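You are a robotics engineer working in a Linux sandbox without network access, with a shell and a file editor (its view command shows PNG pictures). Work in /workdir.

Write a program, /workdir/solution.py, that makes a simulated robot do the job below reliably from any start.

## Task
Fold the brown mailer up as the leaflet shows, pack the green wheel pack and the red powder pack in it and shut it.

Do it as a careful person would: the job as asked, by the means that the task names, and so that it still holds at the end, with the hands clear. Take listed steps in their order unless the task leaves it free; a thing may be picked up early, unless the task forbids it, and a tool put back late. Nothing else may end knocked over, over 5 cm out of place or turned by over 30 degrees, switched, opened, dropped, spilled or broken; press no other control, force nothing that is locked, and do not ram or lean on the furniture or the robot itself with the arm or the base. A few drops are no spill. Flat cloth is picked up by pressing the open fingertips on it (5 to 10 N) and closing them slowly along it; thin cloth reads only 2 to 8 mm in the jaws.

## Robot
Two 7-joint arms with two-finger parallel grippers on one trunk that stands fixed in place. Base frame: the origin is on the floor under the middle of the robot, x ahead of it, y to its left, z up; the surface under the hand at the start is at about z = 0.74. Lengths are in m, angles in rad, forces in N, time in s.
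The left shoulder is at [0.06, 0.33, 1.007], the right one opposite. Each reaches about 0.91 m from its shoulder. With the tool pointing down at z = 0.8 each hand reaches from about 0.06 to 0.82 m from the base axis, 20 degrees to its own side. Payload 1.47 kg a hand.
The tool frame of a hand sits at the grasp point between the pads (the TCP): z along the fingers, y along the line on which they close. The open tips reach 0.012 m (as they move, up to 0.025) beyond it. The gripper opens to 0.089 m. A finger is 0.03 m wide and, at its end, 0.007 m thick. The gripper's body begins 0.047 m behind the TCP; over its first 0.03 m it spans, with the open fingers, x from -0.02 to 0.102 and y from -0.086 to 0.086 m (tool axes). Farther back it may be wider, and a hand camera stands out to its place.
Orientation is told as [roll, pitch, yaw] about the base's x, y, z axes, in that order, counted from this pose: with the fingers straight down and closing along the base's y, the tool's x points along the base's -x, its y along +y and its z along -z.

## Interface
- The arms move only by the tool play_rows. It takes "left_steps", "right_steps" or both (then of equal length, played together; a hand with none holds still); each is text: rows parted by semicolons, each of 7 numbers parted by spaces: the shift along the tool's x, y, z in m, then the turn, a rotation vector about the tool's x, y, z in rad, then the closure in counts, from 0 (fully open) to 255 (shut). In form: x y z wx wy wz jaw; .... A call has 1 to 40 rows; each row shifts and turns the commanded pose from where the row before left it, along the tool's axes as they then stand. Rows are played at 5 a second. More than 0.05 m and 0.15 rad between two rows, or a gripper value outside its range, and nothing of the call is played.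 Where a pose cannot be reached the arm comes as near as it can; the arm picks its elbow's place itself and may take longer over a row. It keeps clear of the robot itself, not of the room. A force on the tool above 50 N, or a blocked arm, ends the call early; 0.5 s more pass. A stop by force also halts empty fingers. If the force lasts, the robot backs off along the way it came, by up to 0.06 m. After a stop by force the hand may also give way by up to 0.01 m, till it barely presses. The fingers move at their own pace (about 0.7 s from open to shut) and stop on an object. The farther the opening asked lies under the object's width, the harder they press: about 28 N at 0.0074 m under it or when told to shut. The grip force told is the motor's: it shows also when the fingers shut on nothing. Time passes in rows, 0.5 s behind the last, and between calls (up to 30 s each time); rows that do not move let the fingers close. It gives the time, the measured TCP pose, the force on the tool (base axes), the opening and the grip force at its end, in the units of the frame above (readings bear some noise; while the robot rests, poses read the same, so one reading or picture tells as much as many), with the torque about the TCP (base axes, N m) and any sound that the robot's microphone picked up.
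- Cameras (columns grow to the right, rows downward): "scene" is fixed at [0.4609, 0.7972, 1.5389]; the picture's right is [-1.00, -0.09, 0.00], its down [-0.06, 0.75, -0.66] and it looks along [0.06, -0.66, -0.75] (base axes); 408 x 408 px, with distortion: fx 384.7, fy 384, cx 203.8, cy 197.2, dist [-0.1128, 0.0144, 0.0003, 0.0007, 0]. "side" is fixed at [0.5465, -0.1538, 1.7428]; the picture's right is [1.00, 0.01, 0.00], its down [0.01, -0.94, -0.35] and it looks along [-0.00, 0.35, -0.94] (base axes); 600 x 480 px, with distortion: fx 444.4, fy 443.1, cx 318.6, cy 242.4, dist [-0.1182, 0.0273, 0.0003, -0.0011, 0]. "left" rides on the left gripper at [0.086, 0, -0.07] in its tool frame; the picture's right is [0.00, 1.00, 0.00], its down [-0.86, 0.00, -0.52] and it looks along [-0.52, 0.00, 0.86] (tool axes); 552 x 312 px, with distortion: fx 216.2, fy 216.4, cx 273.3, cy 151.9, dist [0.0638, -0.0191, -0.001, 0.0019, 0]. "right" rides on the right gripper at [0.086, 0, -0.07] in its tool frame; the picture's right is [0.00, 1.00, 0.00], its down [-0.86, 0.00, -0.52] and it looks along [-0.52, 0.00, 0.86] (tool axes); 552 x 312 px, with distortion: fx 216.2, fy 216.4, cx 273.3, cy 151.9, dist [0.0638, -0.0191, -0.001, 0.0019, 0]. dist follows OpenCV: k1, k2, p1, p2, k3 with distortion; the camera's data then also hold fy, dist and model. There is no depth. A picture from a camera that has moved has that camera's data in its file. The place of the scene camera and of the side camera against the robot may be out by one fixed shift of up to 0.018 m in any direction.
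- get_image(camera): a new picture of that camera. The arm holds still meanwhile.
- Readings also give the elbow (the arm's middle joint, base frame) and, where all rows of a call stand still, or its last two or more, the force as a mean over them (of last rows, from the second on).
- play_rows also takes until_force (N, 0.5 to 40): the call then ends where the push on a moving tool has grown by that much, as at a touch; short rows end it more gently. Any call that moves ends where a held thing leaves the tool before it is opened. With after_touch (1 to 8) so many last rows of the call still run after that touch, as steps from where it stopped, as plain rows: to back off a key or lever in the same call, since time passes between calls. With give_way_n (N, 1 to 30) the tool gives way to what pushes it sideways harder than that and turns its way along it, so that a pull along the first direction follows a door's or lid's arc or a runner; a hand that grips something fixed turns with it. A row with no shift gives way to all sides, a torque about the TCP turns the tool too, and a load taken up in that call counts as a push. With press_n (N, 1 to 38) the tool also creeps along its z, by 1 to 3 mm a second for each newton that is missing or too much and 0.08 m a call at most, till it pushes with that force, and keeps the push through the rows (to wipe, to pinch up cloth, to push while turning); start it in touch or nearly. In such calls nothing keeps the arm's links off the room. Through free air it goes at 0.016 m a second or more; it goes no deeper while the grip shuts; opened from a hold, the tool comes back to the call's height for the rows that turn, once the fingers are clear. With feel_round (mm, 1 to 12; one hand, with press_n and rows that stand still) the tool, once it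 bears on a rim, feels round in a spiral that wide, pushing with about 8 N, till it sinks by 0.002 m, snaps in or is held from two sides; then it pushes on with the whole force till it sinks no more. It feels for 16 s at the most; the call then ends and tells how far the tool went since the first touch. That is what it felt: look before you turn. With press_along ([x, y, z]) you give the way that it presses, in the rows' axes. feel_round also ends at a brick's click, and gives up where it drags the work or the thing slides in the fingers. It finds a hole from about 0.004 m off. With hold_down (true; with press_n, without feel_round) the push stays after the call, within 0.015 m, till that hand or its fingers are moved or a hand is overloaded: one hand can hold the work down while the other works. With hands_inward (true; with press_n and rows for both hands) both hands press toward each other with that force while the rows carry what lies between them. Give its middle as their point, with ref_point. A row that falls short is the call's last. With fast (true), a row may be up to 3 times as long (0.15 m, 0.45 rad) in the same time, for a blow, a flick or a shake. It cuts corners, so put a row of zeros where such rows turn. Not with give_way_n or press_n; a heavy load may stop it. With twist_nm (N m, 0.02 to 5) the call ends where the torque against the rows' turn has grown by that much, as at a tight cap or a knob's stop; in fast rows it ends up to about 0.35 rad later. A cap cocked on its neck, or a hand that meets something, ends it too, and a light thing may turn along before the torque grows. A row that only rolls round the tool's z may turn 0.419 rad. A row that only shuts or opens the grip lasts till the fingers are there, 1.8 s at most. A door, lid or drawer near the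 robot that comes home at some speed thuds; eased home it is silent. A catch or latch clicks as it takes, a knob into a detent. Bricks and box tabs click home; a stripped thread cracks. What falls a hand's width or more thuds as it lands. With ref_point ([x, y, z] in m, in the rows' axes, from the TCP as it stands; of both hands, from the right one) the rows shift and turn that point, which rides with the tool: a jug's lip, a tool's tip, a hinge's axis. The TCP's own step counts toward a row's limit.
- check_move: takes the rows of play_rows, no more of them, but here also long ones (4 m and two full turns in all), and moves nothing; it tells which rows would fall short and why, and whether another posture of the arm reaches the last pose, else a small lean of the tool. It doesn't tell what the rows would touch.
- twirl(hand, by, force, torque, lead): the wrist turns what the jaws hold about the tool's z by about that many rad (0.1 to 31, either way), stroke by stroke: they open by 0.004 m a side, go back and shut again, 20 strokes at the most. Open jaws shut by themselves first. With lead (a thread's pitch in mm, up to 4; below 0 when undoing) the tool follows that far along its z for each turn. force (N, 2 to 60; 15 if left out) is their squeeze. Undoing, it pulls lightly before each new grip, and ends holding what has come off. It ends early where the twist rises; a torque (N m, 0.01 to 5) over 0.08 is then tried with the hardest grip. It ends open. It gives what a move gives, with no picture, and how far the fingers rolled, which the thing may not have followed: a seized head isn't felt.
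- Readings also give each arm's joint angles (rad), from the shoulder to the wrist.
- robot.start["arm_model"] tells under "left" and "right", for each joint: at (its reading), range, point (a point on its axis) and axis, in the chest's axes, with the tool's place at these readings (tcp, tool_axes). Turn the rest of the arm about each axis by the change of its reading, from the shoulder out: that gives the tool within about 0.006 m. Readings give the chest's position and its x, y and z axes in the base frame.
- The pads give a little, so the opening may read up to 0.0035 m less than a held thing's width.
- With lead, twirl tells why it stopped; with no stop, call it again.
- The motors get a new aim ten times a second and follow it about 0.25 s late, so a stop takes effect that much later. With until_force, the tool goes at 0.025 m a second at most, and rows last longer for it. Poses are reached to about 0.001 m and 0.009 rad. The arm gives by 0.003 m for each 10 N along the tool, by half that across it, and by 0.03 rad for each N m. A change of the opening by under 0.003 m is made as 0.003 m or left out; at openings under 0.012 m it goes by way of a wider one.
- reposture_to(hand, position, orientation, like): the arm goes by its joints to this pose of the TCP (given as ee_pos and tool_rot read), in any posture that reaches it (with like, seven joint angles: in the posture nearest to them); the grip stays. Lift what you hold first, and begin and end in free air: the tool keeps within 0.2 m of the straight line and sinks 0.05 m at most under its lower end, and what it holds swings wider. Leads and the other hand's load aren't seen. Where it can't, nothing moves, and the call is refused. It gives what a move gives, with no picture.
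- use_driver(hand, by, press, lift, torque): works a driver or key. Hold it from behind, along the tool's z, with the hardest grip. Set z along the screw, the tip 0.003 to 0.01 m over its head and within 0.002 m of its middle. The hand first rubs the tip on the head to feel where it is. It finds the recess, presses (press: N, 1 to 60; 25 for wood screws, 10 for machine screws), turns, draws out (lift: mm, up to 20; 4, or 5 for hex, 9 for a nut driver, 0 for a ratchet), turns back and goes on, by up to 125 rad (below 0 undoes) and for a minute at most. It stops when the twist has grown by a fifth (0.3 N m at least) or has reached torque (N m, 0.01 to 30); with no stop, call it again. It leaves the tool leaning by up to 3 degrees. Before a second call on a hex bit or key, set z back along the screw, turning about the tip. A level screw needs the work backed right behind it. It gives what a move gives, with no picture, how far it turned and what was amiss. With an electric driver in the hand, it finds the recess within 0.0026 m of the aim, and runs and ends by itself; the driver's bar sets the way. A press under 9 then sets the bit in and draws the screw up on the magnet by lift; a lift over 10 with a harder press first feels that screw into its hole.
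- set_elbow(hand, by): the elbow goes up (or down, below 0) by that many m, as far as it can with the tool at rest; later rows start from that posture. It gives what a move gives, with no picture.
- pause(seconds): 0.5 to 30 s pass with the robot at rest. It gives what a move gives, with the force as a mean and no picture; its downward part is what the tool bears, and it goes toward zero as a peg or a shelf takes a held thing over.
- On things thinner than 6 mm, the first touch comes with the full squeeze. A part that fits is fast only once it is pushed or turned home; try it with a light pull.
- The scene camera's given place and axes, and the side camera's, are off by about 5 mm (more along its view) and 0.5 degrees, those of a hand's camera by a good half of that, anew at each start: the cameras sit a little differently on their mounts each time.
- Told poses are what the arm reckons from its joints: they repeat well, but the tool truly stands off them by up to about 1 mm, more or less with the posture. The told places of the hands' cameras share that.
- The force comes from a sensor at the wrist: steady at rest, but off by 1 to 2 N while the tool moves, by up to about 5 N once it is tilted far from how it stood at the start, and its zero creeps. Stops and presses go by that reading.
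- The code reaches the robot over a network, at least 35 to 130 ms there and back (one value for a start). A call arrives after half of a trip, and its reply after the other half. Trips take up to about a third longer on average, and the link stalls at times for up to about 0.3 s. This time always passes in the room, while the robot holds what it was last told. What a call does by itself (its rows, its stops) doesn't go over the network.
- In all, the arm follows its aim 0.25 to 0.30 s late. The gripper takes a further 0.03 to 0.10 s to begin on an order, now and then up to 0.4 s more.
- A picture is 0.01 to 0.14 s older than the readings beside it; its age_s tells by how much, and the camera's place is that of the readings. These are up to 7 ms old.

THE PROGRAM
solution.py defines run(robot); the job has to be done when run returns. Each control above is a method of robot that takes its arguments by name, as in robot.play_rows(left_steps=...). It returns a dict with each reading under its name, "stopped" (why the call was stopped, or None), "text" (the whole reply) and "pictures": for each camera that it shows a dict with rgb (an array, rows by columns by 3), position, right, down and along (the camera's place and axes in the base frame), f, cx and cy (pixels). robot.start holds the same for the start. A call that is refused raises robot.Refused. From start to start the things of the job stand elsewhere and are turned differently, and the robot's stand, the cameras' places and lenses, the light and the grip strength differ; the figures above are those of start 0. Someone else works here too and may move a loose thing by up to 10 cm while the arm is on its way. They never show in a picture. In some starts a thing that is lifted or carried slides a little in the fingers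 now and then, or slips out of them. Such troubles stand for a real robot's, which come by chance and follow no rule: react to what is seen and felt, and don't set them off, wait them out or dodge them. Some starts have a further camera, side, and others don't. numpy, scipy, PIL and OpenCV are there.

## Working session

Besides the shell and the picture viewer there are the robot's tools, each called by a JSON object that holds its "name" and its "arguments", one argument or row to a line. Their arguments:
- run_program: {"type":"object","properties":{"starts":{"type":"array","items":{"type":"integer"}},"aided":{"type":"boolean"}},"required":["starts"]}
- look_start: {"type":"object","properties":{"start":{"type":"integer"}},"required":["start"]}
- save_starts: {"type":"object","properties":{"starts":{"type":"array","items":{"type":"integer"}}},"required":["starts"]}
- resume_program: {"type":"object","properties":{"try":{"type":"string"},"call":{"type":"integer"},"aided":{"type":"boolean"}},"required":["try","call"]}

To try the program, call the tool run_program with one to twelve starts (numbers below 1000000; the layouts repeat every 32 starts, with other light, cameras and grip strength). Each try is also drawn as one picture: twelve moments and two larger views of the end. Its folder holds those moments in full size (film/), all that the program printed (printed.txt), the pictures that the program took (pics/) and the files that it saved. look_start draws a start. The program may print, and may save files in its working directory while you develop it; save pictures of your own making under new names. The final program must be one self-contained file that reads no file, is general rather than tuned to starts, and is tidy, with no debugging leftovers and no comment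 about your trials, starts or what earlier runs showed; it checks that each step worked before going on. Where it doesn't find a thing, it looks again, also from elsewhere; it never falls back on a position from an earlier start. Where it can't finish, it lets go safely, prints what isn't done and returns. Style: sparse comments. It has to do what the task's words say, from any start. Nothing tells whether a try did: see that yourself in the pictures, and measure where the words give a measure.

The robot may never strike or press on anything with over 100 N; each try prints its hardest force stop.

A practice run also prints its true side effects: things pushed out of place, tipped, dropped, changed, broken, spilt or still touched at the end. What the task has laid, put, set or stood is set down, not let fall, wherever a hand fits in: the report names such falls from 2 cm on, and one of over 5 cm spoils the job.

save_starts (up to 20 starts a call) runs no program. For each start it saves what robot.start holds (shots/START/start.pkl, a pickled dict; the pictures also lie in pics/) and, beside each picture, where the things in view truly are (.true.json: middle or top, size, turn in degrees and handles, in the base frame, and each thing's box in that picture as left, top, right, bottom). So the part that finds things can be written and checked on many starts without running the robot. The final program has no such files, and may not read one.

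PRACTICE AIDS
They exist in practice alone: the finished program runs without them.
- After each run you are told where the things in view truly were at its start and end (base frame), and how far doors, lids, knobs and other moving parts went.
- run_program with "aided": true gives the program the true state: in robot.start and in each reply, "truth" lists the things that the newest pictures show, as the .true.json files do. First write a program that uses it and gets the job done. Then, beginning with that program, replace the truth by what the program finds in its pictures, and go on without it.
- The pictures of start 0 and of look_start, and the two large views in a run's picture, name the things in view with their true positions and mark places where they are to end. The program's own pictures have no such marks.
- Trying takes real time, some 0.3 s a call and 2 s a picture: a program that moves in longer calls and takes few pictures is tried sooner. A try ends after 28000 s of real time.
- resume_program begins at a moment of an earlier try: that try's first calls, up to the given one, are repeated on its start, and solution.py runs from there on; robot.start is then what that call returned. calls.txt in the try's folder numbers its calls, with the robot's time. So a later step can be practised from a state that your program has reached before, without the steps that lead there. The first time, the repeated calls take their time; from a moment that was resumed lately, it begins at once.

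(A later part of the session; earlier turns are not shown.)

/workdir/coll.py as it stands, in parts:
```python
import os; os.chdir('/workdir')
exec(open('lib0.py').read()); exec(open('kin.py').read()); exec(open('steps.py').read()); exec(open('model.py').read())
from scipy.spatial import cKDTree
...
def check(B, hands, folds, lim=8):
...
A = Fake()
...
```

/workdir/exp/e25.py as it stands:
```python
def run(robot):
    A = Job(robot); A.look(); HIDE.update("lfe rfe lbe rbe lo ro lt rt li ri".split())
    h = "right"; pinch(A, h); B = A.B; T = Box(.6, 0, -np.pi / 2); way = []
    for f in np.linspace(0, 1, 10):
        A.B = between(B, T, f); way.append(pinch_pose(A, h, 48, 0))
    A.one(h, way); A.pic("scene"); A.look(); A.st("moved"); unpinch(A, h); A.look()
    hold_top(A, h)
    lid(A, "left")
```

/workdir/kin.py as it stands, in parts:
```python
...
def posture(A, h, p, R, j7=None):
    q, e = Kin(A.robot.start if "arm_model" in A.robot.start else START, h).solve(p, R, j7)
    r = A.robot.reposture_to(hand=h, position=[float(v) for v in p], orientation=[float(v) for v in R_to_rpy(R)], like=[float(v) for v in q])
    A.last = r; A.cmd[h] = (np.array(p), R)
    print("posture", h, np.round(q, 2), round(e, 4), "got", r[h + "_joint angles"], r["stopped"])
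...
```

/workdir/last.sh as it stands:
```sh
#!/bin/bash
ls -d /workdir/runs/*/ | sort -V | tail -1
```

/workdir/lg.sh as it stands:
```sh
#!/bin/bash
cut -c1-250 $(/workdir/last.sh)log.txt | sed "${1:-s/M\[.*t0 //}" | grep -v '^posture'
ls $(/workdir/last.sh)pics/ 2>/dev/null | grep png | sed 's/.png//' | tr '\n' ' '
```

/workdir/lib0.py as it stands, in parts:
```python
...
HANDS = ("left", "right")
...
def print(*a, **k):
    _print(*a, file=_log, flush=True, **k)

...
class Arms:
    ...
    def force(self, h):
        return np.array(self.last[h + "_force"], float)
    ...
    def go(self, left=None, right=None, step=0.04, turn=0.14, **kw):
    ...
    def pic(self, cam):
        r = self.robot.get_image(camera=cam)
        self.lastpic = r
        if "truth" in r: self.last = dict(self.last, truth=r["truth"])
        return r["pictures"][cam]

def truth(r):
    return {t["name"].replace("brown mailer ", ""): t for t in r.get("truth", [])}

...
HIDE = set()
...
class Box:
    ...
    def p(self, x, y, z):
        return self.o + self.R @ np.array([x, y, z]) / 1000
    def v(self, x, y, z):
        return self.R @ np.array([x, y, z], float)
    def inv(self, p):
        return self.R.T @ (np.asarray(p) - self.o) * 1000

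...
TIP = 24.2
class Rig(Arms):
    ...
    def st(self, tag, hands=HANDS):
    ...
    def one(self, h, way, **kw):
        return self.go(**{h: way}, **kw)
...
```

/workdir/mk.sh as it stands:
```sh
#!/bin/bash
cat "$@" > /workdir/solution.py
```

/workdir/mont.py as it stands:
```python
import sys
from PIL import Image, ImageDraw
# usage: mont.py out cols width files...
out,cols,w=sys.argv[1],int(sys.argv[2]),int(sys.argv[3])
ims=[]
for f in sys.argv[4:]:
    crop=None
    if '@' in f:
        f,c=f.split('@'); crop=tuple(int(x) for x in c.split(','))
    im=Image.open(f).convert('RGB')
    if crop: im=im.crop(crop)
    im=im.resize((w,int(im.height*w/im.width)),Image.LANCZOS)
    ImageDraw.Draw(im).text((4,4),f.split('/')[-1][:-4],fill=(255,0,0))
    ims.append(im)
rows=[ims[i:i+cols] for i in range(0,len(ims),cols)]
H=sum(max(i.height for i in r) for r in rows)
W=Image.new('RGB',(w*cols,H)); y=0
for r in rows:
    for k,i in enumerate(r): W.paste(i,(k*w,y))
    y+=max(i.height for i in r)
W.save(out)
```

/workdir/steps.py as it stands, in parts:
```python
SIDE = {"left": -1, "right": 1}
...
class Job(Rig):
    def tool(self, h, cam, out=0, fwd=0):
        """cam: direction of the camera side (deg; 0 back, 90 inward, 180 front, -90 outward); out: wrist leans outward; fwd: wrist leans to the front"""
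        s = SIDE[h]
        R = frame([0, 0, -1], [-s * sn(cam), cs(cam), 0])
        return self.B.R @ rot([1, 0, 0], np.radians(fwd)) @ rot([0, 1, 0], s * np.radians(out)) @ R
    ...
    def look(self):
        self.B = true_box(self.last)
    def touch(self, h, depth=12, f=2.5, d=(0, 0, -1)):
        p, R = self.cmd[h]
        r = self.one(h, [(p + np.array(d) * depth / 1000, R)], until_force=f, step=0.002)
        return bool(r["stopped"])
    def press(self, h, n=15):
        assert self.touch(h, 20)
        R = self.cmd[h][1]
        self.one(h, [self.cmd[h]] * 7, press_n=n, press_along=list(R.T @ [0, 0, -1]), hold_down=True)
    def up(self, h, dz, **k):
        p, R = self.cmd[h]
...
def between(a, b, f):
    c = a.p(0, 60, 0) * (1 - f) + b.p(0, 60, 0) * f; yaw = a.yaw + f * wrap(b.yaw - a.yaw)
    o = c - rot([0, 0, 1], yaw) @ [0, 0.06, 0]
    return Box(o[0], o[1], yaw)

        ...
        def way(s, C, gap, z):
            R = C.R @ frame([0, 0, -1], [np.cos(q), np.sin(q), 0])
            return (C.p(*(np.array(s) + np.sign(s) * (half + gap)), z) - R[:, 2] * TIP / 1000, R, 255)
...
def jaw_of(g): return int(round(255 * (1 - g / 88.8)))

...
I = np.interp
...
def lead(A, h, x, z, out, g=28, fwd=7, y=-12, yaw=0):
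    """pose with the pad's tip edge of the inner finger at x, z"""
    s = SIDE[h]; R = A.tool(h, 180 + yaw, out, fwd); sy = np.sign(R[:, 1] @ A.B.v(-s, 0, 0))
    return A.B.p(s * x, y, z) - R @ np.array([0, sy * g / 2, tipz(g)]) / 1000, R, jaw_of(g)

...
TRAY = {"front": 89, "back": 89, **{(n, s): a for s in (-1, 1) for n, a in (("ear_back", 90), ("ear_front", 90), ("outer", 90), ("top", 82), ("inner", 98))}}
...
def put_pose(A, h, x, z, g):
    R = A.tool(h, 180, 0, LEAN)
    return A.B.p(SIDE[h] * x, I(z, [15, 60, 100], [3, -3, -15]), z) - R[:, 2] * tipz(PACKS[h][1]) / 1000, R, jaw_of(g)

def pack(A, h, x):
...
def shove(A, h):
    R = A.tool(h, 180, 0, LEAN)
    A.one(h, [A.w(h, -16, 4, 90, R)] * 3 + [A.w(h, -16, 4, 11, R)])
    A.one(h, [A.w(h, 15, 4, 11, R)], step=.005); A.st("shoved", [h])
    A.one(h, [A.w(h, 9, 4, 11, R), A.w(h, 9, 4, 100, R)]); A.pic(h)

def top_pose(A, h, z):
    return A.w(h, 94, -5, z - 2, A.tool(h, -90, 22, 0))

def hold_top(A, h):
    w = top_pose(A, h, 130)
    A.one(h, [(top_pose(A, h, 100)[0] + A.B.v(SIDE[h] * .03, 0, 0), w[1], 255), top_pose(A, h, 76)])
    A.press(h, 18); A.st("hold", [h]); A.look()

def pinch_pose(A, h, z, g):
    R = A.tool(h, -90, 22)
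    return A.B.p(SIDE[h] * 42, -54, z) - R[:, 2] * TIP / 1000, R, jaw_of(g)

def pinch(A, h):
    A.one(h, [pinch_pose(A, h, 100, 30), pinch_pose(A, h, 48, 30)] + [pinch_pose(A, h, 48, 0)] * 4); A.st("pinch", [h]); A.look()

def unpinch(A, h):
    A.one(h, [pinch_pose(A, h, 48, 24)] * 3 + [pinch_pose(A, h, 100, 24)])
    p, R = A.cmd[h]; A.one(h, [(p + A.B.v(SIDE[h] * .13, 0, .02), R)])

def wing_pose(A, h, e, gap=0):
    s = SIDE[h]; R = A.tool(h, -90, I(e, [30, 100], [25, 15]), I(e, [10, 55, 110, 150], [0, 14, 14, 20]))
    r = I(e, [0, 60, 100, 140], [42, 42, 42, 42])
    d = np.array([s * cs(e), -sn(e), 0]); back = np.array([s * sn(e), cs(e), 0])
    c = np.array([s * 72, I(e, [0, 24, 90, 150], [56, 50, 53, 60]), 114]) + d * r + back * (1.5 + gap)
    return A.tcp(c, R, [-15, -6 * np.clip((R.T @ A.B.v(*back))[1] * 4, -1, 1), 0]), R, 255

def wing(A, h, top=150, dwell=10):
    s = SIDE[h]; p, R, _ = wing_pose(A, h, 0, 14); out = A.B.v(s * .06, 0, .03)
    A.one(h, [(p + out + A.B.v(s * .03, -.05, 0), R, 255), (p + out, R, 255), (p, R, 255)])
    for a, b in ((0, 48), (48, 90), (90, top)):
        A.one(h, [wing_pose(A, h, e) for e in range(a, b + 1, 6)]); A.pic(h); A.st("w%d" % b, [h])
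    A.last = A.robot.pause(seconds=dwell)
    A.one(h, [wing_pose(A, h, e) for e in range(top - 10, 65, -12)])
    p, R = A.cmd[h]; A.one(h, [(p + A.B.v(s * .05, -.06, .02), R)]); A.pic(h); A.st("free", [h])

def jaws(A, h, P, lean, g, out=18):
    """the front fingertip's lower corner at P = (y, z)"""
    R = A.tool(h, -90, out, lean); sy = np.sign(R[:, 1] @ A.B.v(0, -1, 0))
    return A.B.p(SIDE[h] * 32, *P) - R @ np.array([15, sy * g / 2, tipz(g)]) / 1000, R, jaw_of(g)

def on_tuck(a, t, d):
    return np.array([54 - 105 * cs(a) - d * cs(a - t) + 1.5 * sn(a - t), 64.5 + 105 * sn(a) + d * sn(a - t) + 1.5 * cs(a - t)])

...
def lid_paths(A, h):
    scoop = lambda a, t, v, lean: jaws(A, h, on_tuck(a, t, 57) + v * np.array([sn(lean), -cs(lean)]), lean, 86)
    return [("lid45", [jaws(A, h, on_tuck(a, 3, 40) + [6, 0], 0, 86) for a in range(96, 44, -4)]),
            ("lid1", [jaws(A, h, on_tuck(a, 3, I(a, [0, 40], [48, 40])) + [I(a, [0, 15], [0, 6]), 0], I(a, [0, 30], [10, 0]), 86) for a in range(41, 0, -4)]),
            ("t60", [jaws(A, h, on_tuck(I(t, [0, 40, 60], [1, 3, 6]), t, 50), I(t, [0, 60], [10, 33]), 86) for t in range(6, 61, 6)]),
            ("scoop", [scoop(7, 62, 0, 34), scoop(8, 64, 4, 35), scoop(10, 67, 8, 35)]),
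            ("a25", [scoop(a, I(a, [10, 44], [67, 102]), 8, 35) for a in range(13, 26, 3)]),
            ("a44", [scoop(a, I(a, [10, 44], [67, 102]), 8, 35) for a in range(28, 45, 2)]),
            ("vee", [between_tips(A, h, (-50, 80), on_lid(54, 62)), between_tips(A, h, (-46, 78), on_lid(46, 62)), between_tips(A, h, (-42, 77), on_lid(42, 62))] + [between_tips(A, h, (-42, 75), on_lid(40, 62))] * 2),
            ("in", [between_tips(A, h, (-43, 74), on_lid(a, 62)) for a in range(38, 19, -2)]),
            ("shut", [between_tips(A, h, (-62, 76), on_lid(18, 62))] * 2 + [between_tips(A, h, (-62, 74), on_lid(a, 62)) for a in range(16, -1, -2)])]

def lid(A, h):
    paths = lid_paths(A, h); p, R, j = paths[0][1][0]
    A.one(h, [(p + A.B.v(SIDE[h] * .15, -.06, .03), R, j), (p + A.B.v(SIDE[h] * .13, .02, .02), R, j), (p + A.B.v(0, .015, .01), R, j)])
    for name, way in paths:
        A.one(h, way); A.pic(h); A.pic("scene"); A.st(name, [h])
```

{"name": "resume_program", "arguments": {
  "try": "043_start4",
  "call": 251,
  "aided": true
}}

```text
start 4: the program crashed; ended at 529 s after 9 calls; force stops 0; side effects: ml box right side is still touched; ml box right roll is still touched; picture: runs/044_start4/film.png
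truly, at the start (base frame, m): brown mailer middle [0.547, 0.012, 0.741], turned -104.0 degrees; green wheel pack middle [0.6, 0.312, 0.75], turned -20.0 degrees; brown mailer inside top [0.551, 0.011, 0.743], turned -104.0 degrees; red powder pack middle [0.57, -0.27, 0.749], turned 171.0 degrees; brown mailer left front ear middle [0.492, 0.133, 0.741], turned to -0.0 degrees (shut 90.0, open 0.0); brown mailer left inner wall middle [0.593, 0.19, 0.741], turned to 0.0 degrees (shut 90.0, open 0.0); brown mailer left wall top middle [0.584, 0.157, 0.741], turned to 0.0 degrees (shut 90.0, open 0.0); brown mailer left outer wall middle [0.576, 0.123, 0.741], turned to -0.0 degrees (shut 90.0, open 0.0); brown mailer front wall middle [0.465, 0.033, 0.741], turned to 0.0 degrees (shut 90.0, open 0.0); brown mailer left back ear middle [0.655, 0.092, 0.741], turned to 0.0 degrees (shut 90.0, open 0.0); brown mailer right front ear middle [0.44, -0.068, 0.741], turned to -0.0 degrees (shut 90.0, open 0.0); brown mailer right inner wall middle [0.502, -0.166, 0.741], turned to 0.0 degrees (shut 90.0, open 0.0); brown mailer right wall top middle [0.51, -0.133, 0.741], turned to 0.0 degrees (shut 90.0, open 0.0); brown mailer right outer wall middle [0.519, -0.099, 0.741], turned to -0.0 degrees (shut 90.0, open 0.0); brown mailer back wall middle [0.63, -0.009, 0.741], turned to -0.0 degrees (shut 90.0, open 0.0); brown mailer left lid wing middle [0.735, 0.062, 0.741], turned to 0.0 degrees (shut 90.0, open 0.0)
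truly, at the end (base frame, m): brown mailer middle [0.6, 0.0, 0.741], turned -90.0 degrees; green wheel pack middle [0.603, 0.012, 0.753], turned -180.0 degrees; brown mailer inside top [0.604, 0.001, 0.743], turned -90.0 degrees; red powder pack middle [0.604, -0.051, 0.752], turned -1.0 degrees; brown mailer right wall top middle [0.601, -0.079, 0.805], turned to 82.7 degrees (shut 90.0, open 0.0); brown mailer right outer wall middle [0.601, -0.083, 0.773], turned to 90.4 degrees (shut 90.0, open 0.0); brown mailer right inner wall middle [0.6, -0.075, 0.774], turned to 96.6 degrees (shut 90.0, open 0.0); brown mailer right lid wing middle [0.634, -0.075, 0.858], turned to 80.0 degrees (shut 90.0, open 0.0); brown mailer tuck flap middle [0.658, 0.001, 0.937], turned to -0.0 degrees (shut 90.0, open 0.0); brown mailer lid middle [0.656, 0.001, 0.857], turned to -0.9 degrees (shut 90.0, open 0.0); brown mailer front wall middle [0.546, 0.0, 0.773], turned to 90.1 degrees (shut 90.0, open 0.0); brown mailer back wall middle [0.654, 0.001, 0.773], turned to 89.5 degrees (shut 90.0, open 0.0); brown mailer left lid wing middle [0.632, 0.073, 0.858], turned to 90.3 degrees (shut 90.0, open 0.0); brown mailer left wall top middle [0.6, 0.081, 0.805], turned to 81.8 degrees (shut 90.0, open 0.0); brown mailer left inner wall middle [0.6, 0.077, 0.775], turned to 97.5 degrees (shut 90.0, open 0.0); brown mailer left front ear middle [0.569, 0.08, 0.772], turned to 89.5 degrees (shut 90.0, open 0.0)
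truly, parts that move: brown mailer left front ear turns from 90 (shut) to 0 (open) degrees: -0 at the start, -0 to 89.5 on the way, 89.5 at the end; brown mailer left inner wall turns from 90 (shut) to 0 (open) degrees: 0 at the start, 0 to 97.5 on the way, 97.5 at the end; brown mailer left wall top turns from 90 (shut) to 0 (open) degrees: 0 at the start, 0 to 81.8 on the way, 81.8 at the end; brown mailer left outer wall turns from 90 (shut) to 0 (open) degrees: -0 at the start, -0 to 89.6 on the way, 89.6 at the end; brown mailer front wall turns from 90 (shut) to 0 (open) degrees: 0 at the start, 0 to 90.8 on the way, 90.1 at the end; brown mailer left back ear turns from 90 (shut) to 0 (open) degrees: 0 at the start, 0 to 89.5 on the way, 89.5 at the end; brown mailer right front ear turns from 90 (shut) to 0 (open) degrees: -0 at the start, -0 to -0 on the way, -0 at the end; brown mailer right inner wall turns from 90 (shut) to 0 (open) degrees: 0 at the start, 0 to 96.7 on the way, 96.6 at the end
Traceback (most recent call last):
  File "solution.py", line 571, in run
    lid(A, "left")
    ~~~^^^^^^^^^^^
  File "solution.py", line 561, in lid
    A.one(h, [(p + A.B.v(SIDE[h] * .15, -.06, .03), R, j), (p + A.B.v(SIDE[h] * .13, .02, .02), R, j), (p + A.B.v(0, .015, .01), R, j)])
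    ~~~~~^^^^^^^^^^^^^^^^^^^^^^^^^^^^^^^^^^^^^^^^^^^^^^^^^^^^^^^^^^^^^^^^^^^^^^^^^^^^^^^^^^^^^^^^^^^^^^^^^^^^^^^^^^^^^^^^^^^^^^^^^^^^^^^
  File "solution.py", line 153, in one
    return self.go(**{h: way}, **kw)
           ~~~~~~~^^^^^^^^^^^^^^^^^^
  File "solution.py", line 82, in go
    raise RuntimeError("short")
RuntimeError: short
```

```bash
cd /workdir && ./lg.sh 's/xxx//'
```

```text
pinch      t=512 r[ 41.7 -53.8  47.5] F[0.4 0.6 0.6] w2.7 oF[-1.   0.2 -0.9] | M[0.506, 0.002, 0.742] y-83.0 t0 F=90 B=90 LID=-1 lw=90 rw=80
moved      t=516 l[-148.7 -151.8  130.3] F[-0.9  0.1 -0.7] r[ 41.5 -54.1  47.8] F[0.2 0.9 0.3] w2.7 | M[0.599, 0.0, 0.742] y-90.0 t0 F=90 B=90 LID=-1 lw=90 rw=80
hold       t=526 r[93.1 -3.2 60.9] F[ 2.3 -5.8 18.2] oF[-1.  -0.1 -0.7] | M[0.6, 0.0, 0.741] y-90.0 t0 F=90 B=90 LID=-1 lw=90 rw=80
  >> ['left hand out of reach, approached as far as the arm can: row 13 (row 13: the arm is stretched; short by 0.033 m and 0.0 rad)']
[[0.234, 1.114, 0.052, 0.333, 0.255, 1.607, 1.843], [0.394, 0.492, -0.112, 1.862, 0.651, 0.771, 1.391]]
304_scene 307_scene 
```

```bash
cd /workdir && python3 - <<'E'
s=open('steps.py').read()
s=s.replace("on_tuck(a, 3, 40) + [6, 0], 0, 86) for a in range(96, 44, -4)","on_tuck(a, 3, 40) + [6, 0], 0, I(a, [45, 85], [86, 0])) for a in range(96, 44, -4)")
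open('steps.py','w').write(s)
E
sed -i 's/Box(.6, 0/Box(.57, 0/' exp/e25.py
./mk.sh lib0.py kin.py steps.py exp/e25.py
```

```text
(no output)
```

{"name": "resume_program", "arguments": {
  "try": "043_start4",
  "call": 251,
  "aided": true
}}

```text
start 4: the program ran to its end; ended at 550 s after 36 calls; force stops 3, the hardest at 58 N; side effects: ml box lid is still touched; ml box flap is still touched; picture: runs/045_start4/film.png
truly, at the start (base frame, m): brown mailer middle [0.547, 0.012, 0.741], turned -104.0 degrees; green wheel pack middle [0.6, 0.312, 0.75], turned -20.0 degrees; brown mailer inside top [0.551, 0.011, 0.743], turned -104.0 degrees; red powder pack middle [0.57, -0.27, 0.749], turned 171.0 degrees; brown mailer left front ear middle [0.492, 0.133, 0.741], turned to -0.0 degrees (shut 90.0, open 0.0); brown mailer left inner wall middle [0.593, 0.19, 0.741], turned to 0.0 degrees (shut 90.0, open 0.0); brown mailer left wall top middle [0.584, 0.157, 0.741], turned to 0.0 degrees (shut 90.0, open 0.0); brown mailer left outer wall middle [0.576, 0.123, 0.741], turned to -0.0 degrees (shut 90.0, open 0.0); brown mailer front wall middle [0.465, 0.033, 0.741], turned to 0.0 degrees (shut 90.0, open 0.0); brown mailer left back ear middle [0.655, 0.092, 0.741], turned to 0.0 degrees (shut 90.0, open 0.0); brown mailer right front ear middle [0.44, -0.068, 0.741], turned to -0.0 degrees (shut 90.0, open 0.0); brown mailer right inner wall middle [0.502, -0.166, 0.741], turned to 0.0 degrees (shut 90.0, open 0.0); brown mailer right wall top middle [0.51, -0.133, 0.741], turned to 0.0 degrees (shut 90.0, open 0.0); brown mailer right outer wall middle [0.519, -0.099, 0.741], turned to -0.0 degrees (shut 90.0, open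 0.0); brown mailer back wall middle [0.63, -0.009, 0.741], turned to -0.0 degrees (shut 90.0, open 0.0); brown mailer left lid wing middle [0.735, 0.062, 0.741], turned to 0.0 degrees (shut 90.0, open 0.0)
truly, at the end (base frame, m): brown mailer middle [0.531, 0.004, 0.745], turned -86.0 degrees; green wheel pack middle [0.537, 0.017, 0.756], turned -176.0 degrees; brown mailer inside top [0.535, 0.004, 0.747], turned -86.0 degrees; red powder pack middle [0.541, -0.048, 0.755], turned 3.0 degrees; brown mailer tuck flap middle [0.563, 0.006, 0.909], turned to 91.1 degrees (shut 90.0, open 0.0); brown mailer lid middle [0.59, 0.008, 0.857], turned to 2.7 degrees (shut 90.0, open 0.0); brown mailer right wall top middle [0.541, -0.076, 0.808], turned to 93.7 degrees (shut 90.0, open 0.0); brown mailer right lid wing middle [0.573, -0.071, 0.858], turned to 74.9 degrees (shut 90.0, open 0.0); brown mailer right outer wall middle [0.539, -0.079, 0.777], turned to 89.6 degrees (shut 90.0, open 0.0); brown mailer left lid wing middle [0.562, 0.078, 0.857], turned to 90.2 degrees (shut 90.0, open 0.0); brown mailer right inner wall middle [0.538, -0.072, 0.777], turned to 85.6 degrees (shut 90.0, open 0.0); brown mailer left wall top middle [0.53, 0.085, 0.809], turned to 82.1 degrees (shut 90.0, open 0.0); brown mailer back wall middle [0.587, 0.008, 0.773], turned to 90.3 degrees (shut 90.0, open 0.0); brown mailer left inner wall middle [0.528, 0.081, 0.778], turned to 97.2 degrees (shut 90.0, open 0.0); brown mailer left outer wall middle [0.528, 0.088, 0.777], turned to 89.6 degrees (shut 90.0, open 0.0); brown mailer front wall middle [0.479, 0.001, 0.78], turned to 90.1 degrees (shut 90.0, open 0.0)
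truly, parts that move: brown mailer left front ear turns from 90 (shut) to 0 (open) degrees: -0 at the start, -0 to 89.5 on the way, 89.5 at the end; brown mailer left inner wall turns from 90 (shut) to 0 (open) degrees: 0 at the start, 0 to 97.5 on the way, 97.2 at the end; brown mailer left wall top turns from 90 (shut) to 0 (open) degrees: 0 at the start, 0 to 82.1 on the way, 82.1 at the end; brown mailer left outer wall turns from 90 (shut) to 0 (open) degrees: -0 at the start, -0 to 89.6 on the way, 89.6 at the end; brown mailer front wall turns from 90 (shut) to 0 (open) degrees: 0 at the start, 0 to 90.1 on the way, 90.1 at the end; brown mailer left back ear turns from 90 (shut) to 0 (open) degrees: 0 at the start, 0 to 89.5 on the way, 89.5 at the end; brown mailer right front ear turns from 90 (shut) to 0 (open) degrees: -0 at the start, -0 to 89.5 on the way, 89.5 at the end; brown mailer right inner wall turns from 90 (shut) to 0 (open) degrees: 0 at the start, 0 to 96.7 on the way, 85.6 at the end
```

```bash
cd /workdir && ./lg.sh 's/xxx//'
```

```text
pinch      t=512 r[ 42.1 -54.1  47.9] F[0.3 0.7 0.5] w2.7 oF[-1.   0.3 -0.9] | M[0.506, 0.002, 0.742] y-83.0 t0 F=90 B=90 LID=-1 lw=90 rw=80
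moved      t=515 l[-148.7 -122.8  130.3] F[-1.   0.1 -0.8] r[ 41.3 -53.5  47.7] F[0.6 1.  0.2] w2.7 | M[0.57, 0.0, 0.742] y-90.0 t0 F=90 B=90 LID=-1 rw=80
hold       t=524 r[91.9 -3.7 61.4] F[ 1.4 -5.  17.3] oF[-0.8  0.  -0.7] | M[0.571, 0.001, 0.741] y-90.0 t0 F=90 B=90 LID=-1 lw=90 rw=80
lid45      t=530 l[-14.6   2.3 172.2] F[-1.3  0.3  4. ] ERR3.7 w81.9 oF[ 0.7 -1.3 16.8] | M[0.561, 0.004, 0.741] y-82.0 t0 F=90 B=91 LID=21 TUCK=34 lw=90 rw=79
  >> ['stopped in row 11 (left hand): the arm was blocked; the commanded pose is now the measured one']
lid1       t=534 l[-15.5 -28.  107. ] F[-3.4 -0.6  2.8] w87.0 oF[ 0.7 -0.7 15.5] | M[0.554, 0.006, 0.742] y-78.0 t0 B~91 F=90 LID=20 TUCK=75 lw=90 rw=78
  >> ['stopped in row 9 (left hand): the force on the tool passed its limit at 50 N (the readings are from after the stop); the commanded pose is now the measured one']
t60        t=536 l[-18.5 -27.3  95.2] F[-1.7 -1.7  4.3] oF[0.8 0.8 0. ] | M[0.547, 0.005, 0.742] y-76.0 t0 F=90 B=91 LID=21 TUCK=96 lw=90 rw=78
  >> ['stopped in row 4 (left hand): the force on the tool passed its limit at 58 N (the readings are from after the stop); the commanded pose is now the measured one']
scoop      t=538 l[-16.9 -21.8  94.1] F[-1.5 -1.1  2.8] w86.2 oF[0.8 0.6 0.5] | M[0.541, 0.004, 0.741] y-80.0 t0 F=90 B=91 LID=21 TUCK=104 lw=90 rw=77
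  >> ['stopped in row 4 (left hand): the force on the tool passed its limit at 51 N (the readings are from after the stop); the commanded pose is now the measured one']
a25        t=539 l[-16.5 -20.3  93.8] F[-1.3 -1.1  3.9] w86.2 oF[ 1.1  1.6 -0.5] | M[0.539, 0.003, 0.742] y-80.0 t0 F=90 B=91 LID=21 TUCK=107 lw=90 rw=77
a44        t=542 l[-14.6 -10.1 102.4] F[-3.6 -1.3  0.7] w86.2 oF[2.7 1.3 0. ] | M[0.542, 0.003, 0.742] y-82.0 t0 F=90 B=90 LID=15 TUCK=104 lw=90 rw=77
vee        t=543 l[-14.5 -13.7  98.3] F[-0.1  4.3  9.1] ERR7.9 w62.0 oF[0.2 0.7 0.1] | M[0.542, 0.005, 0.742] y-85.0 t0 F=90 B=91 LID=22 TUCK=99 lw=90 rw=75
in         t=546 l[-14.5 -17.2 102.6] F[-3.3 -2.  20. ] ERR18.5 w62.4 oF[0.1 0.9 0. ] | M[0.542, 0.006, 0.742] y-85.0 t0 F=90 B=91 LID=19 TUCK=91 lw=90 rw=75
  >> ['stopped in row 12 (left hand): the arm was blocked; the commanded pose is now the measured one']
shut       t=550 l[-14.9  -8.2 113.3] F[-0.4  0.   0.9] w62.4 oF[ 0.2  0.7 -0.1] | M[0.531, 0.004, 0.745] y-86.0 t4 B=90 LID=3 TUCK=91 lw=90 rw=75
305_scene 308_scene 316_left 317_scene 319_left 320_scene 322_left 323_scene 325_left 326_scene 328_left 329_scene 331_left 332_scene 334_left 335_scene 337_left 338_scene 340_left 341_scene 
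```

```bash
cd /workdir && P=runs/045_start4/pics; python3 mont.py v/m.png 2 700 $P/316_left.png $P/317_scene.png@130,60,330,220 $P/319_left.png $P/320_scene.png@130,60,330,220
cat > t3.py <<'E'
exec(open('/workdir/coll.py').read())
W={**TRAY,("wing",1):92}
def pinch_pose(A, h, z, g, x, out, y=-54):
    R = A.tool(h, -90, out)
    return A.B.p(SIDE[h] * x, y, z) - R[:, 2] * TIP / 1000, R, jaw_of(g)
for x,out in ((42,22),(30,12),(30,16)):
  print(x,out)
  for z in (100,80,60,48):
    print(z,[c for c in check(A.B,[pinch_pose(A,"right",z,24,x,out)],W,12) if 'wing' in c])
  for e in (90,120,158):
    print(e,[c for c in check(A.B,[wing_pose(A,"left",e),pinch_pose(A,"right",48,3,x,out)],{**W,("wing",-1):e},10) if c[0]!='1'])
E
python3 t3.py
```

```text
42 22
100 []
80 ['0link-1-wingR 11']
60 ['0link-1-wingR 10', '0body-wingR 10']
48 ['0link-1-wingR 10', '0body-wingR 8']
90 ['0tip-1-wingL -0', '0tip+1-wingL -0', '0link+1-wingL 10']
120 ['0tip-1-wingL 3', '0tip+1-wingL -0', '0link+1-wingL 10']
158 ['0tip-1-wingL 1', '0tip+1-lid 9', '0tip+1-wingL -1', '0link+1-lid 4', '0link+1-tuck 5', '0link+1-wingL 5', '0body-tuck 4']
30 12
100 []
80 []
60 ['0body-wingR 9']
48 ['0body-wingR 8']
90 ['0tip-1-wingL -0', '0tip+1-wingL -0', '0link+1-wingL 10']
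120 ['0tip-1-wingL 3', '0tip+1-wingL -0', '0link+1-wingL 10']
158 ['0tip-1-wingL 1', '0tip+1-lid 9', '0tip+1-wingL -1', '0link+1-lid 4', '0link+1-tuck 5', '0link+1-wingL 5', '0body-tuck 4', 'body|body 13']
30 16
100 []
80 []
60 ['0body-wingR 8']
48 ['0link-1-wingR 12', '0body-wingR 8']
90 ['0tip-1-wingL -0', '0tip+1-wingL -0', '0link+1-wingL 10']
120 ['0tip-1-wingL 3', '0tip+1-wingL -0', '0link+1-wingL 10']
158 ['0tip-1-wingL 1', '0tip+1-lid 9', '0tip+1-wingL -1', '0link+1-lid 4', '0link+1-tuck 5', '0link+1-wingL 5', '0body-tuck 4', 'body|body 20']
```

View /workdir/v/m.png

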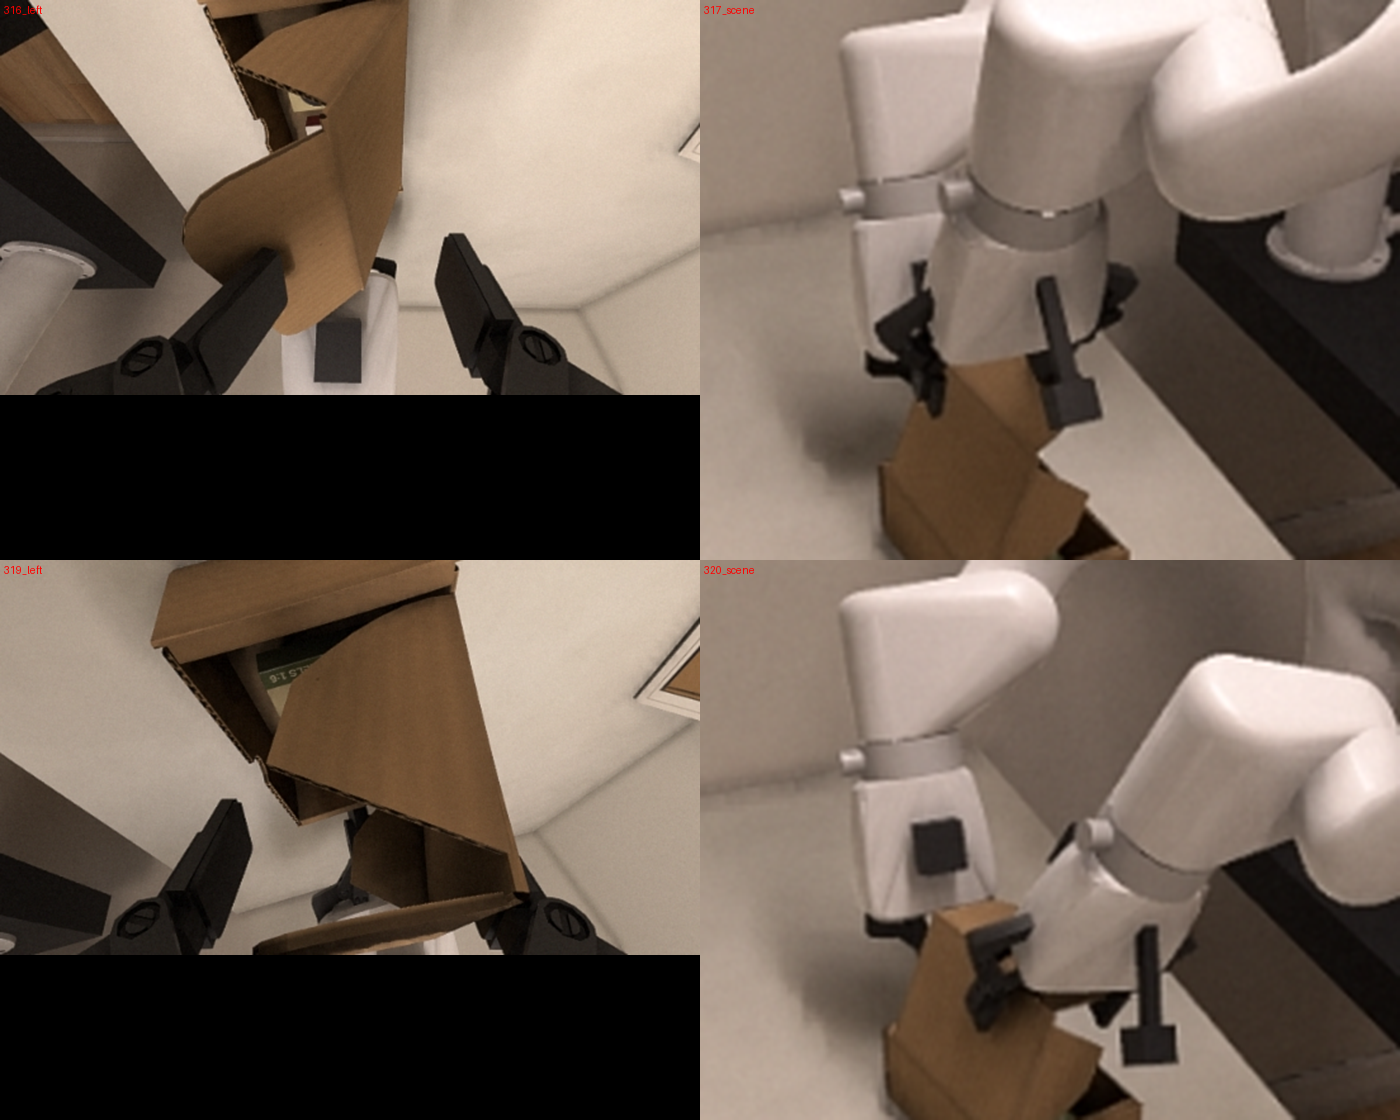

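```bash
cd /workdir && cut -c1-200 runs/041_start4/log.txt | grep -v ^posture; tail -12 runs/041_start4/solution.py
```

```text
start      t=387 l[-200.6  -12.8  150.1] F[-0.5 -0.1  0.1] r[200.2 -20.  149.7] F[-0.2  0.5  0.5] | M[0.507, -0.001, 0.741] y-84.0 t0 lfe=90 rfe=90 lbe=90 lo=90 lt=82 li=98 ro=90 rt=83 ri=97 lw=-1 rw=
grip       t=393 r[273.9  36.4   6.6] F[0.  0.1 0.9] w42.1 oF[-0.3  0.1 -0.4] | M[0.507, -0.001, 0.741] y-84.0 t0 lfe=90 rfe=90 lbe=90 lo=90 lt=82 li=98 ro=90 rt=83 ri=97 lw=-1 rw=6
lifted     t=395 r[273.7  36.1 109.1] F[-0.3  0.4 -0.3] w42.1 oF[-0.2  0.  -0.5] | M[0.507, -0.001, 0.741] y-84.0 t0 B~89 LID=-1 lfe=90 lbe=90 lo=90 lt=82 li=98 ro=90 rt=83 ri=97 lw=-1 rw=6
down       t=404 r[17.1  5.6  9.6] F[0.1 0.6 0.5] w42.1 oF[-0.6  0.2 -0.2] | M[0.507, 0.003, 0.741] y-83.0 t0 F=89 B=89 LID=-1 lfe=90 rfe=90 lbe=90 lo=90 lt=82 li=98 ro=90 rt=83 ri=97
open       t=405 r[17.1  5.6  9.6] F[-0.2  0.5  0.4] w49.1 oF[-0.5  0.  -0.3] | M[0.507, 0.003, 0.741] y-83.0 t0 F=89 B=89 LID=-1 lfe=90 rfe=90 lbe=90 lo=90 lt=82 li=98 ro=90 rt=83 ri=97
up         t=406 r[17.3  4.9 98.8] F[-0.3  0.7  0.1] w49.1 oF[-0.5  0.1 -0.4] | M[0.507, 0.003, 0.741] y-83.0 t0 F=89 B=89 LID=-1 rfe=90 lt=82 li=98 ro=90 rt=83 ri=97 lw=-1 rw=7
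shoved     t=410 r[14.3  3.7 12.1] F[-0.   0.7  0.5] oF[-0.3 -0.1 -0.5] | M[0.507, 0.002, 0.741] y-83.0 t0 F=89 B=89 LID=-1 lfe=90 rfe=90 lbe=90 lo=90 lt=82 li=98 ro=90 rt=83 ri=97
grip       t=421 l[-302.7  122.8    5.6] F[-0.1  0.2  0.1] w47.2 oF[0.  0.4 0.6] | M[0.507, 0.002, 0.741] y-83.0 t0 B~89 F=89 LID=-1 rfe=90 lbe=90 lo=90 lt=82 ro=90 rt=83 ri=97 lw=-1 rw=7
lifted     t=422 l[-302.7  123.1  109. ] F[-0.1  0.2 -0.4] w47.2 oF[-0.1  0.5  0.7] | M[0.507, 0.002, 0.741] y-83.0 t0 F=89 B=89 LID=-1 rfe=90 lbe=90 lt=82 ro=90 rt=83 ri=97 lw=-1 rw=7
down       t=430 l[-14.    5.3   6.3] F[-0.7 -0.1 -0.4] w47.2 oF[-0.1  0.7  0.3] | M[0.543, -0.211, 0.791] y-6.0 t69 B~-49 F=90 LID=32 lfe=90 rfe=90 lbe=90 lo=90 lt=95 li=84 rt=92 ri=87 lw=1
open       t=432 l[-14.2   5.2   6.2] F[-0.4 -0.2 -0.2] w55.4 oF[-0.1  0.5  0.3] | M[0.543, -0.211, 0.791] y-6.0 t69 B~-48 F=90 LID=32 lfe=90 rfe=90 lbe=90 lo=90 lt=95 li=84 rt=92 ri=87 lw=1
up         t=433 l[-14.3   5.   99. ] F[-0.7 -0.  -0.6] w55.4 oF[-0.   0.7  0.1] | M[0.542, -0.22, 0.786] y-6.0 t58 B~-22 F=90 LID=31 lfe=90 rfe=90 lbe=90 lo=90 lt=95 li=84 rt=92 ri=87 lw=1
{'green wheel pack': array([-53.8, 200.7,  10. ]), 'red powder pack': array([52.9, 54.4, 19. ])}
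    q = c + d * u + 1.5 * n; R = A.tool(h, -90, 0, lean); sy = np.sign(R[:, 1] @ A.B.v(0, -1, 0))
    if g is None: g = 80
    return A.B.p(SIDE[h] * 8, q[0] + extra, q[1]) - R @ np.array([0, sy * g / 2, tipz(g)]) / 1000, R, jaw_of(g)
def run(robot):
    A = Job(robot); A.look()
    A.go(left=[lead(A, "left", 200, 150, 0, 0)], right=[A.w("right", 200, -20, 150, A.cmd["right"][1])]); A.pic("scene"); A.st("start")
    h = "right"; pack(A, h, 17); shove(A, h); A.one(h, [A.w(h, 200, -20, 150, A.tool(h, 180, 0, LEAN))]); A.pic("scene")
    h = "left"; pack(A, h, 14); A.one(h, [put_pose(A, h, 150, 130, 0)]); A.pic("scene"); A.look()
    print({k: A.B.inv(v["centre"]).round(1) for k, v in truth(A.last).items() if "pack" in k})
    hold_top(A, "left"); wing(A, "right")
    A.up("left", 30); A.one("left", [top_pose(A, "left", 130)]); A.look()
    hold_top(A, "right"); wing(A, "left")
```

```bash
cd /workdir && python3 - <<'E'
s=open('steps.py').read()
s=s.replace('''        assert self.touch(h, 20)
        R = self.cmd[h][1]
        self.one(h, [self.cmd[h]] * 7, press_n=n, press_along=list(R.T @ [0, 0, -1]), hold_down=True)
''','''        zero = self.force(h)
        assert self.touch(h, 20)
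        R = self.cmd[h][1]; shift = np.zeros(3)
        for k in range(4):
            self.one(h, [(self.cmd[h][0] + shift, R)] * (7 if k == 0 else 4), press_n=n, press_along=list(R.T @ [0, 0, -1]), hold_down=True)
            side = (self.force(h) - zero) * [1, 1, 0]; print("   press", np.round(self.force(h) - zero, 1))
            if np.linalg.norm(side) < 1.5: break
            shift = side / 4000
''')
s=s.replace('''    R = A.tool(h, -90, 22)
    return A.B.p(SIDE[h] * 42, -54, z) - R[:, 2] * TIP / 1000, R, jaw_of(g)''','''    R = A.tool(h, -90, 18)
    return A.B.p(SIDE[h] * 32, y, z) - R[:, 2] * TIP / 1000, R, jaw_of(g)''').replace("def pinch_pose(A, h, z, g):","def pinch_pose(A, h, z, g, y=-54):")
s=s.replace('''    A.one(h, [pinch_pose(A, h, 100, 30), pinch_pose(A, h, 48, 30)] +''','''    p, R, j = pinch_pose(A, h, 100, 24, -85)
    A.one(h, [(p + A.B.v(SIDE[h] * .11, 0, .02), R, j), (p, R, j), pinch_pose(A, h, 85, 24), pinch_pose(A, h, 48, 24)] +''')
s=s.replace('''[pinch_pose(A, h, 48, 24)] * 3 + [pinch_pose(A, h, 100, 24)])''','''[pinch_pose(A, h, 48, 20)] * 3 + [pinch_pose(A, h, 85, 20), pinch_pose(A, h, 100, 20, -85)])''')
s=s.replace("I(e, [10, 55, 110, 150], [0, 14, 14, 20])","I(e, [10, 55, 110, 156], [0, 14, 14, 25])")
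s=s.replace("A.one(h, [(p + A.B.v(s * .05, -.06, .02), R)]); A.pic(h)","A.one(h, [(p + A.B.v(s * .06, 0, .01), R), (p + A.B.v(s * .07, -.09, .02), R)]); A.pic(h)")
s=s.replace("A.press(h, 18); A.st(\"hold\", [h]); A.look()\n\ndef pinch_pose","A.press(h, 22); A.st(\"hold\", [h]); A.look()\n\ndef pinch_pose").replace("A.w(h, 94, -5, z - 2","A.w(h, 94, 0, z - 2")
s=s.replace("A.B.p(SIDE[h] * 32, *P)","A.B.p(SIDE[h] * 5, *P)")
s=s.replace("A.one(h, [A.w(h, 15, 4, 11, R)], step=.005); A.st(\"shoved\", [h])\n    A.one(h, [A.w(h, 9, 4, 11, R), A.w(h, 9, 4, 100, R)]); A.pic(h)","A.one(h, [A.w(h, 11, 4, 11, R)], step=.003); A.st(\"shoved\", [h])\n    A.one(h, [A.w(h, 5, 4, 11, R), A.w(h, 5, 4, 60, R), A.w(h, 5, -15, 100, R)]); A.pic(h)")
s=s.replace('''        A.one(h, way); A.pic(h); A.pic("scene"); A.st(name, [h])''','''        r = A.one(h, way, until_force=12); A.pic(h); A.pic("scene"); A.st(name, [h])
        if r["stopped"]: break''')
open('steps.py','w').write(s)
E
cat > exp/e26.py <<'E'
def run(robot):
    A = Job(robot); A.look(); HIDE.update("lfe rfe lbe rbe lo ro lt rt li ri".split())
    P = lambda: print({k: A.B.inv(v["centre"]).round(1) for k, v in truth(A.last).items() if "pack" in k})
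    A.go(left=[lead(A, "left", 200, 150, 0, 0)], right=[A.w("right", 200, -20, 150, A.cmd["right"][1])]); A.pic("scene"); A.st("start")
    h = "right"; pack(A, h, 17); P(); A.look(); shove(A, h); P(); A.one(h, [put_pose(A, h, 260, 130, 0)]); A.pic("scene")
    h = "left"; pack(A, h, 17); P(); A.one(h, [put_pose(A, h, 260, 130, 0)]); A.pic("scene"); A.look()
    for h in HANDS:
        w = pinch_pose(A, h, 130, 30); posture(A, h, w[0] + A.B.v(SIDE[h] * .2, 0, 0), w[1])
    pinch(A, "left"); wing(A, "right", 156); unpinch(A, "left"); A.look()
    h = "right"; pinch(A, h); wing(A, "left", 156); B = A.B; T = Box(.57, 0, -np.pi / 2); way = []
    A.one("left", [(A.cmd["left"][0] + [0, .04, 0], A.cmd["left"][1])])
    for f in np.linspace(0, 1, 10):
        A.B = between(B, T, f); way.append(pinch_pose(A, h, 48, 0))
    A.one(h, way); A.pic("scene"); A.look(); A.st("moved"); unpinch(A, h); A.look(); P()
    hold_top(A, h)
    lid(A, "left")
E
./mk.sh lib0.py kin.py steps.py exp/e26.py
```

```text
(no output)
```

{"name": "resume_program", "arguments": {
  "try": "040_start4",
  "call": 183,
  "aided": true
}}

```text
start 4: the program ran to its end; ended at 564 s after 103 calls; force stops 0; side effects: ml box lid is still touched; ml box right roll is still touched; picture: runs/046_start4/film.png
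truly, at the start (base frame, m): brown mailer middle [0.547, 0.012, 0.741], turned -104.0 degrees; green wheel pack middle [0.6, 0.312, 0.75], turned -20.0 degrees; brown mailer inside top [0.551, 0.011, 0.743], turned -104.0 degrees; red powder pack middle [0.57, -0.27, 0.749], turned 171.0 degrees; brown mailer left front ear middle [0.492, 0.133, 0.741], turned to -0.0 degrees (shut 90.0, open 0.0); brown mailer left inner wall middle [0.593, 0.19, 0.741], turned to 0.0 degrees (shut 90.0, open 0.0); brown mailer left wall top middle [0.584, 0.157, 0.741], turned to 0.0 degrees (shut 90.0, open 0.0); brown mailer left outer wall middle [0.576, 0.123, 0.741], turned to -0.0 degrees (shut 90.0, open 0.0); brown mailer front wall middle [0.465, 0.033, 0.741], turned to 0.0 degrees (shut 90.0, open 0.0); brown mailer left back ear middle [0.655, 0.092, 0.741], turned to 0.0 degrees (shut 90.0, open 0.0); brown mailer right front ear middle [0.44, -0.068, 0.741], turned to -0.0 degrees (shut 90.0, open 0.0); brown mailer right inner wall middle [0.502, -0.166, 0.741], turned to 0.0 degrees (shut 90.0, open 0.0); brown mailer right wall top middle [0.51, -0.133, 0.741], turned to 0.0 degrees (shut 90.0, open 0.0); brown mailer right outer wall middle [0.519, -0.099, 0.741], turned to -0.0 degrees (shut 90.0, open 0.0); brown mailer back wall middle [0.63, -0.009, 0.741], turned to -0.0 degrees (shut 90.0, open 0.0); brown mailer left lid wing middle [0.735, 0.062, 0.741], turned to 0.0 degrees (shut 90.0, open 0.0)
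truly, at the end (base frame, m): brown mailer middle [0.572, 0.001, 0.741], turned -90.0 degrees; green wheel pack middle [0.574, 0.017, 0.753], turned 180.0 degrees; red powder pack middle [0.575, -0.046, 0.752], turned -180.0 degrees; brown mailer right wall top middle [0.572, -0.079, 0.805], turned to 82.8 degrees (shut 90.0, open 0.0); brown mailer lid middle [0.572, 0.001, 0.806], turned to 87.2 degrees (shut 90.0, open 0.0); brown mailer right lid wing middle [0.572, -0.07, 0.783], turned to 92.6 degrees (shut 90.0, open 0.0); brown mailer right outer wall middle [0.572, -0.082, 0.773], turned to 89.7 degrees (shut 90.0, open 0.0); brown mailer right inner wall middle [0.572, -0.075, 0.774], turned to 96.5 degrees (shut 90.0, open 0.0); brown mailer tuck flap middle [0.494, 0.001, 0.796], turned to 25.5 degrees (shut 90.0, open 0.0); brown mailer front wall middle [0.518, 0.001, 0.773], turned to 90.6 degrees (shut 90.0, open 0.0); brown mailer left wall top middle [0.572, 0.081, 0.805], turned to 82.0 degrees (shut 90.0, open 0.0); brown mailer left lid wing middle [0.571, 0.072, 0.783], turned to 92.4 degrees (shut 90.0, open 0.0); brown mailer left front ear middle [0.542, 0.081, 0.771], turned to 89.5 degrees (shut 90.0, open 0.0); brown mailer left inner wall middle [0.572, 0.077, 0.774], turned to 97.3 degrees (shut 90.0, open 0.0); brown mailer back wall middle [0.625, 0.001, 0.773], turned to 91.2 degrees (shut 90.0, open 0.0); brown mailer left outer wall middle [0.572, 0.084, 0.773], turned to 89.6 degrees (shut 90.0, open 0.0)
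truly, parts that move: brown mailer left front ear turns from 90 (shut) to 0 (open) degrees: -0 at the start, -0 to 89.5 on the way, 89.5 at the end; brown mailer left inner wall turns from 90 (shut) to 0 (open) degrees: 0 at the start, 0 to 97.5 on the way, 97.3 at the end; brown mailer left wall top turns from 90 (shut) to 0 (open) degrees: 0 at the start, 0 to 82 on the way, 82 at the end; brown mailer left outer wall turns from 90 (shut) to 0 (open) degrees: -0 at the start, -0 to 89.6 on the way, 89.6 at the end; brown mailer front wall turns from 90 (shut) to 0 (open) degrees: 0 at the start, 0 to 91.3 on the way, 90.6 at the end; brown mailer left back ear turns from 90 (shut) to 0 (open) degrees: 0 at the start, 0 to 89.5 on the way, 89.5 at the end; brown mailer right front ear turns from 90 (shut) to 0 (open) degrees: -0 at the start, -0 to 89.5 on the way, 89.5 at the end; brown mailer right inner wall turns from 90 (shut) to 0 (open) degrees: 0 at the start, 0 to 96.7 on the way, 96.5 at the end
```

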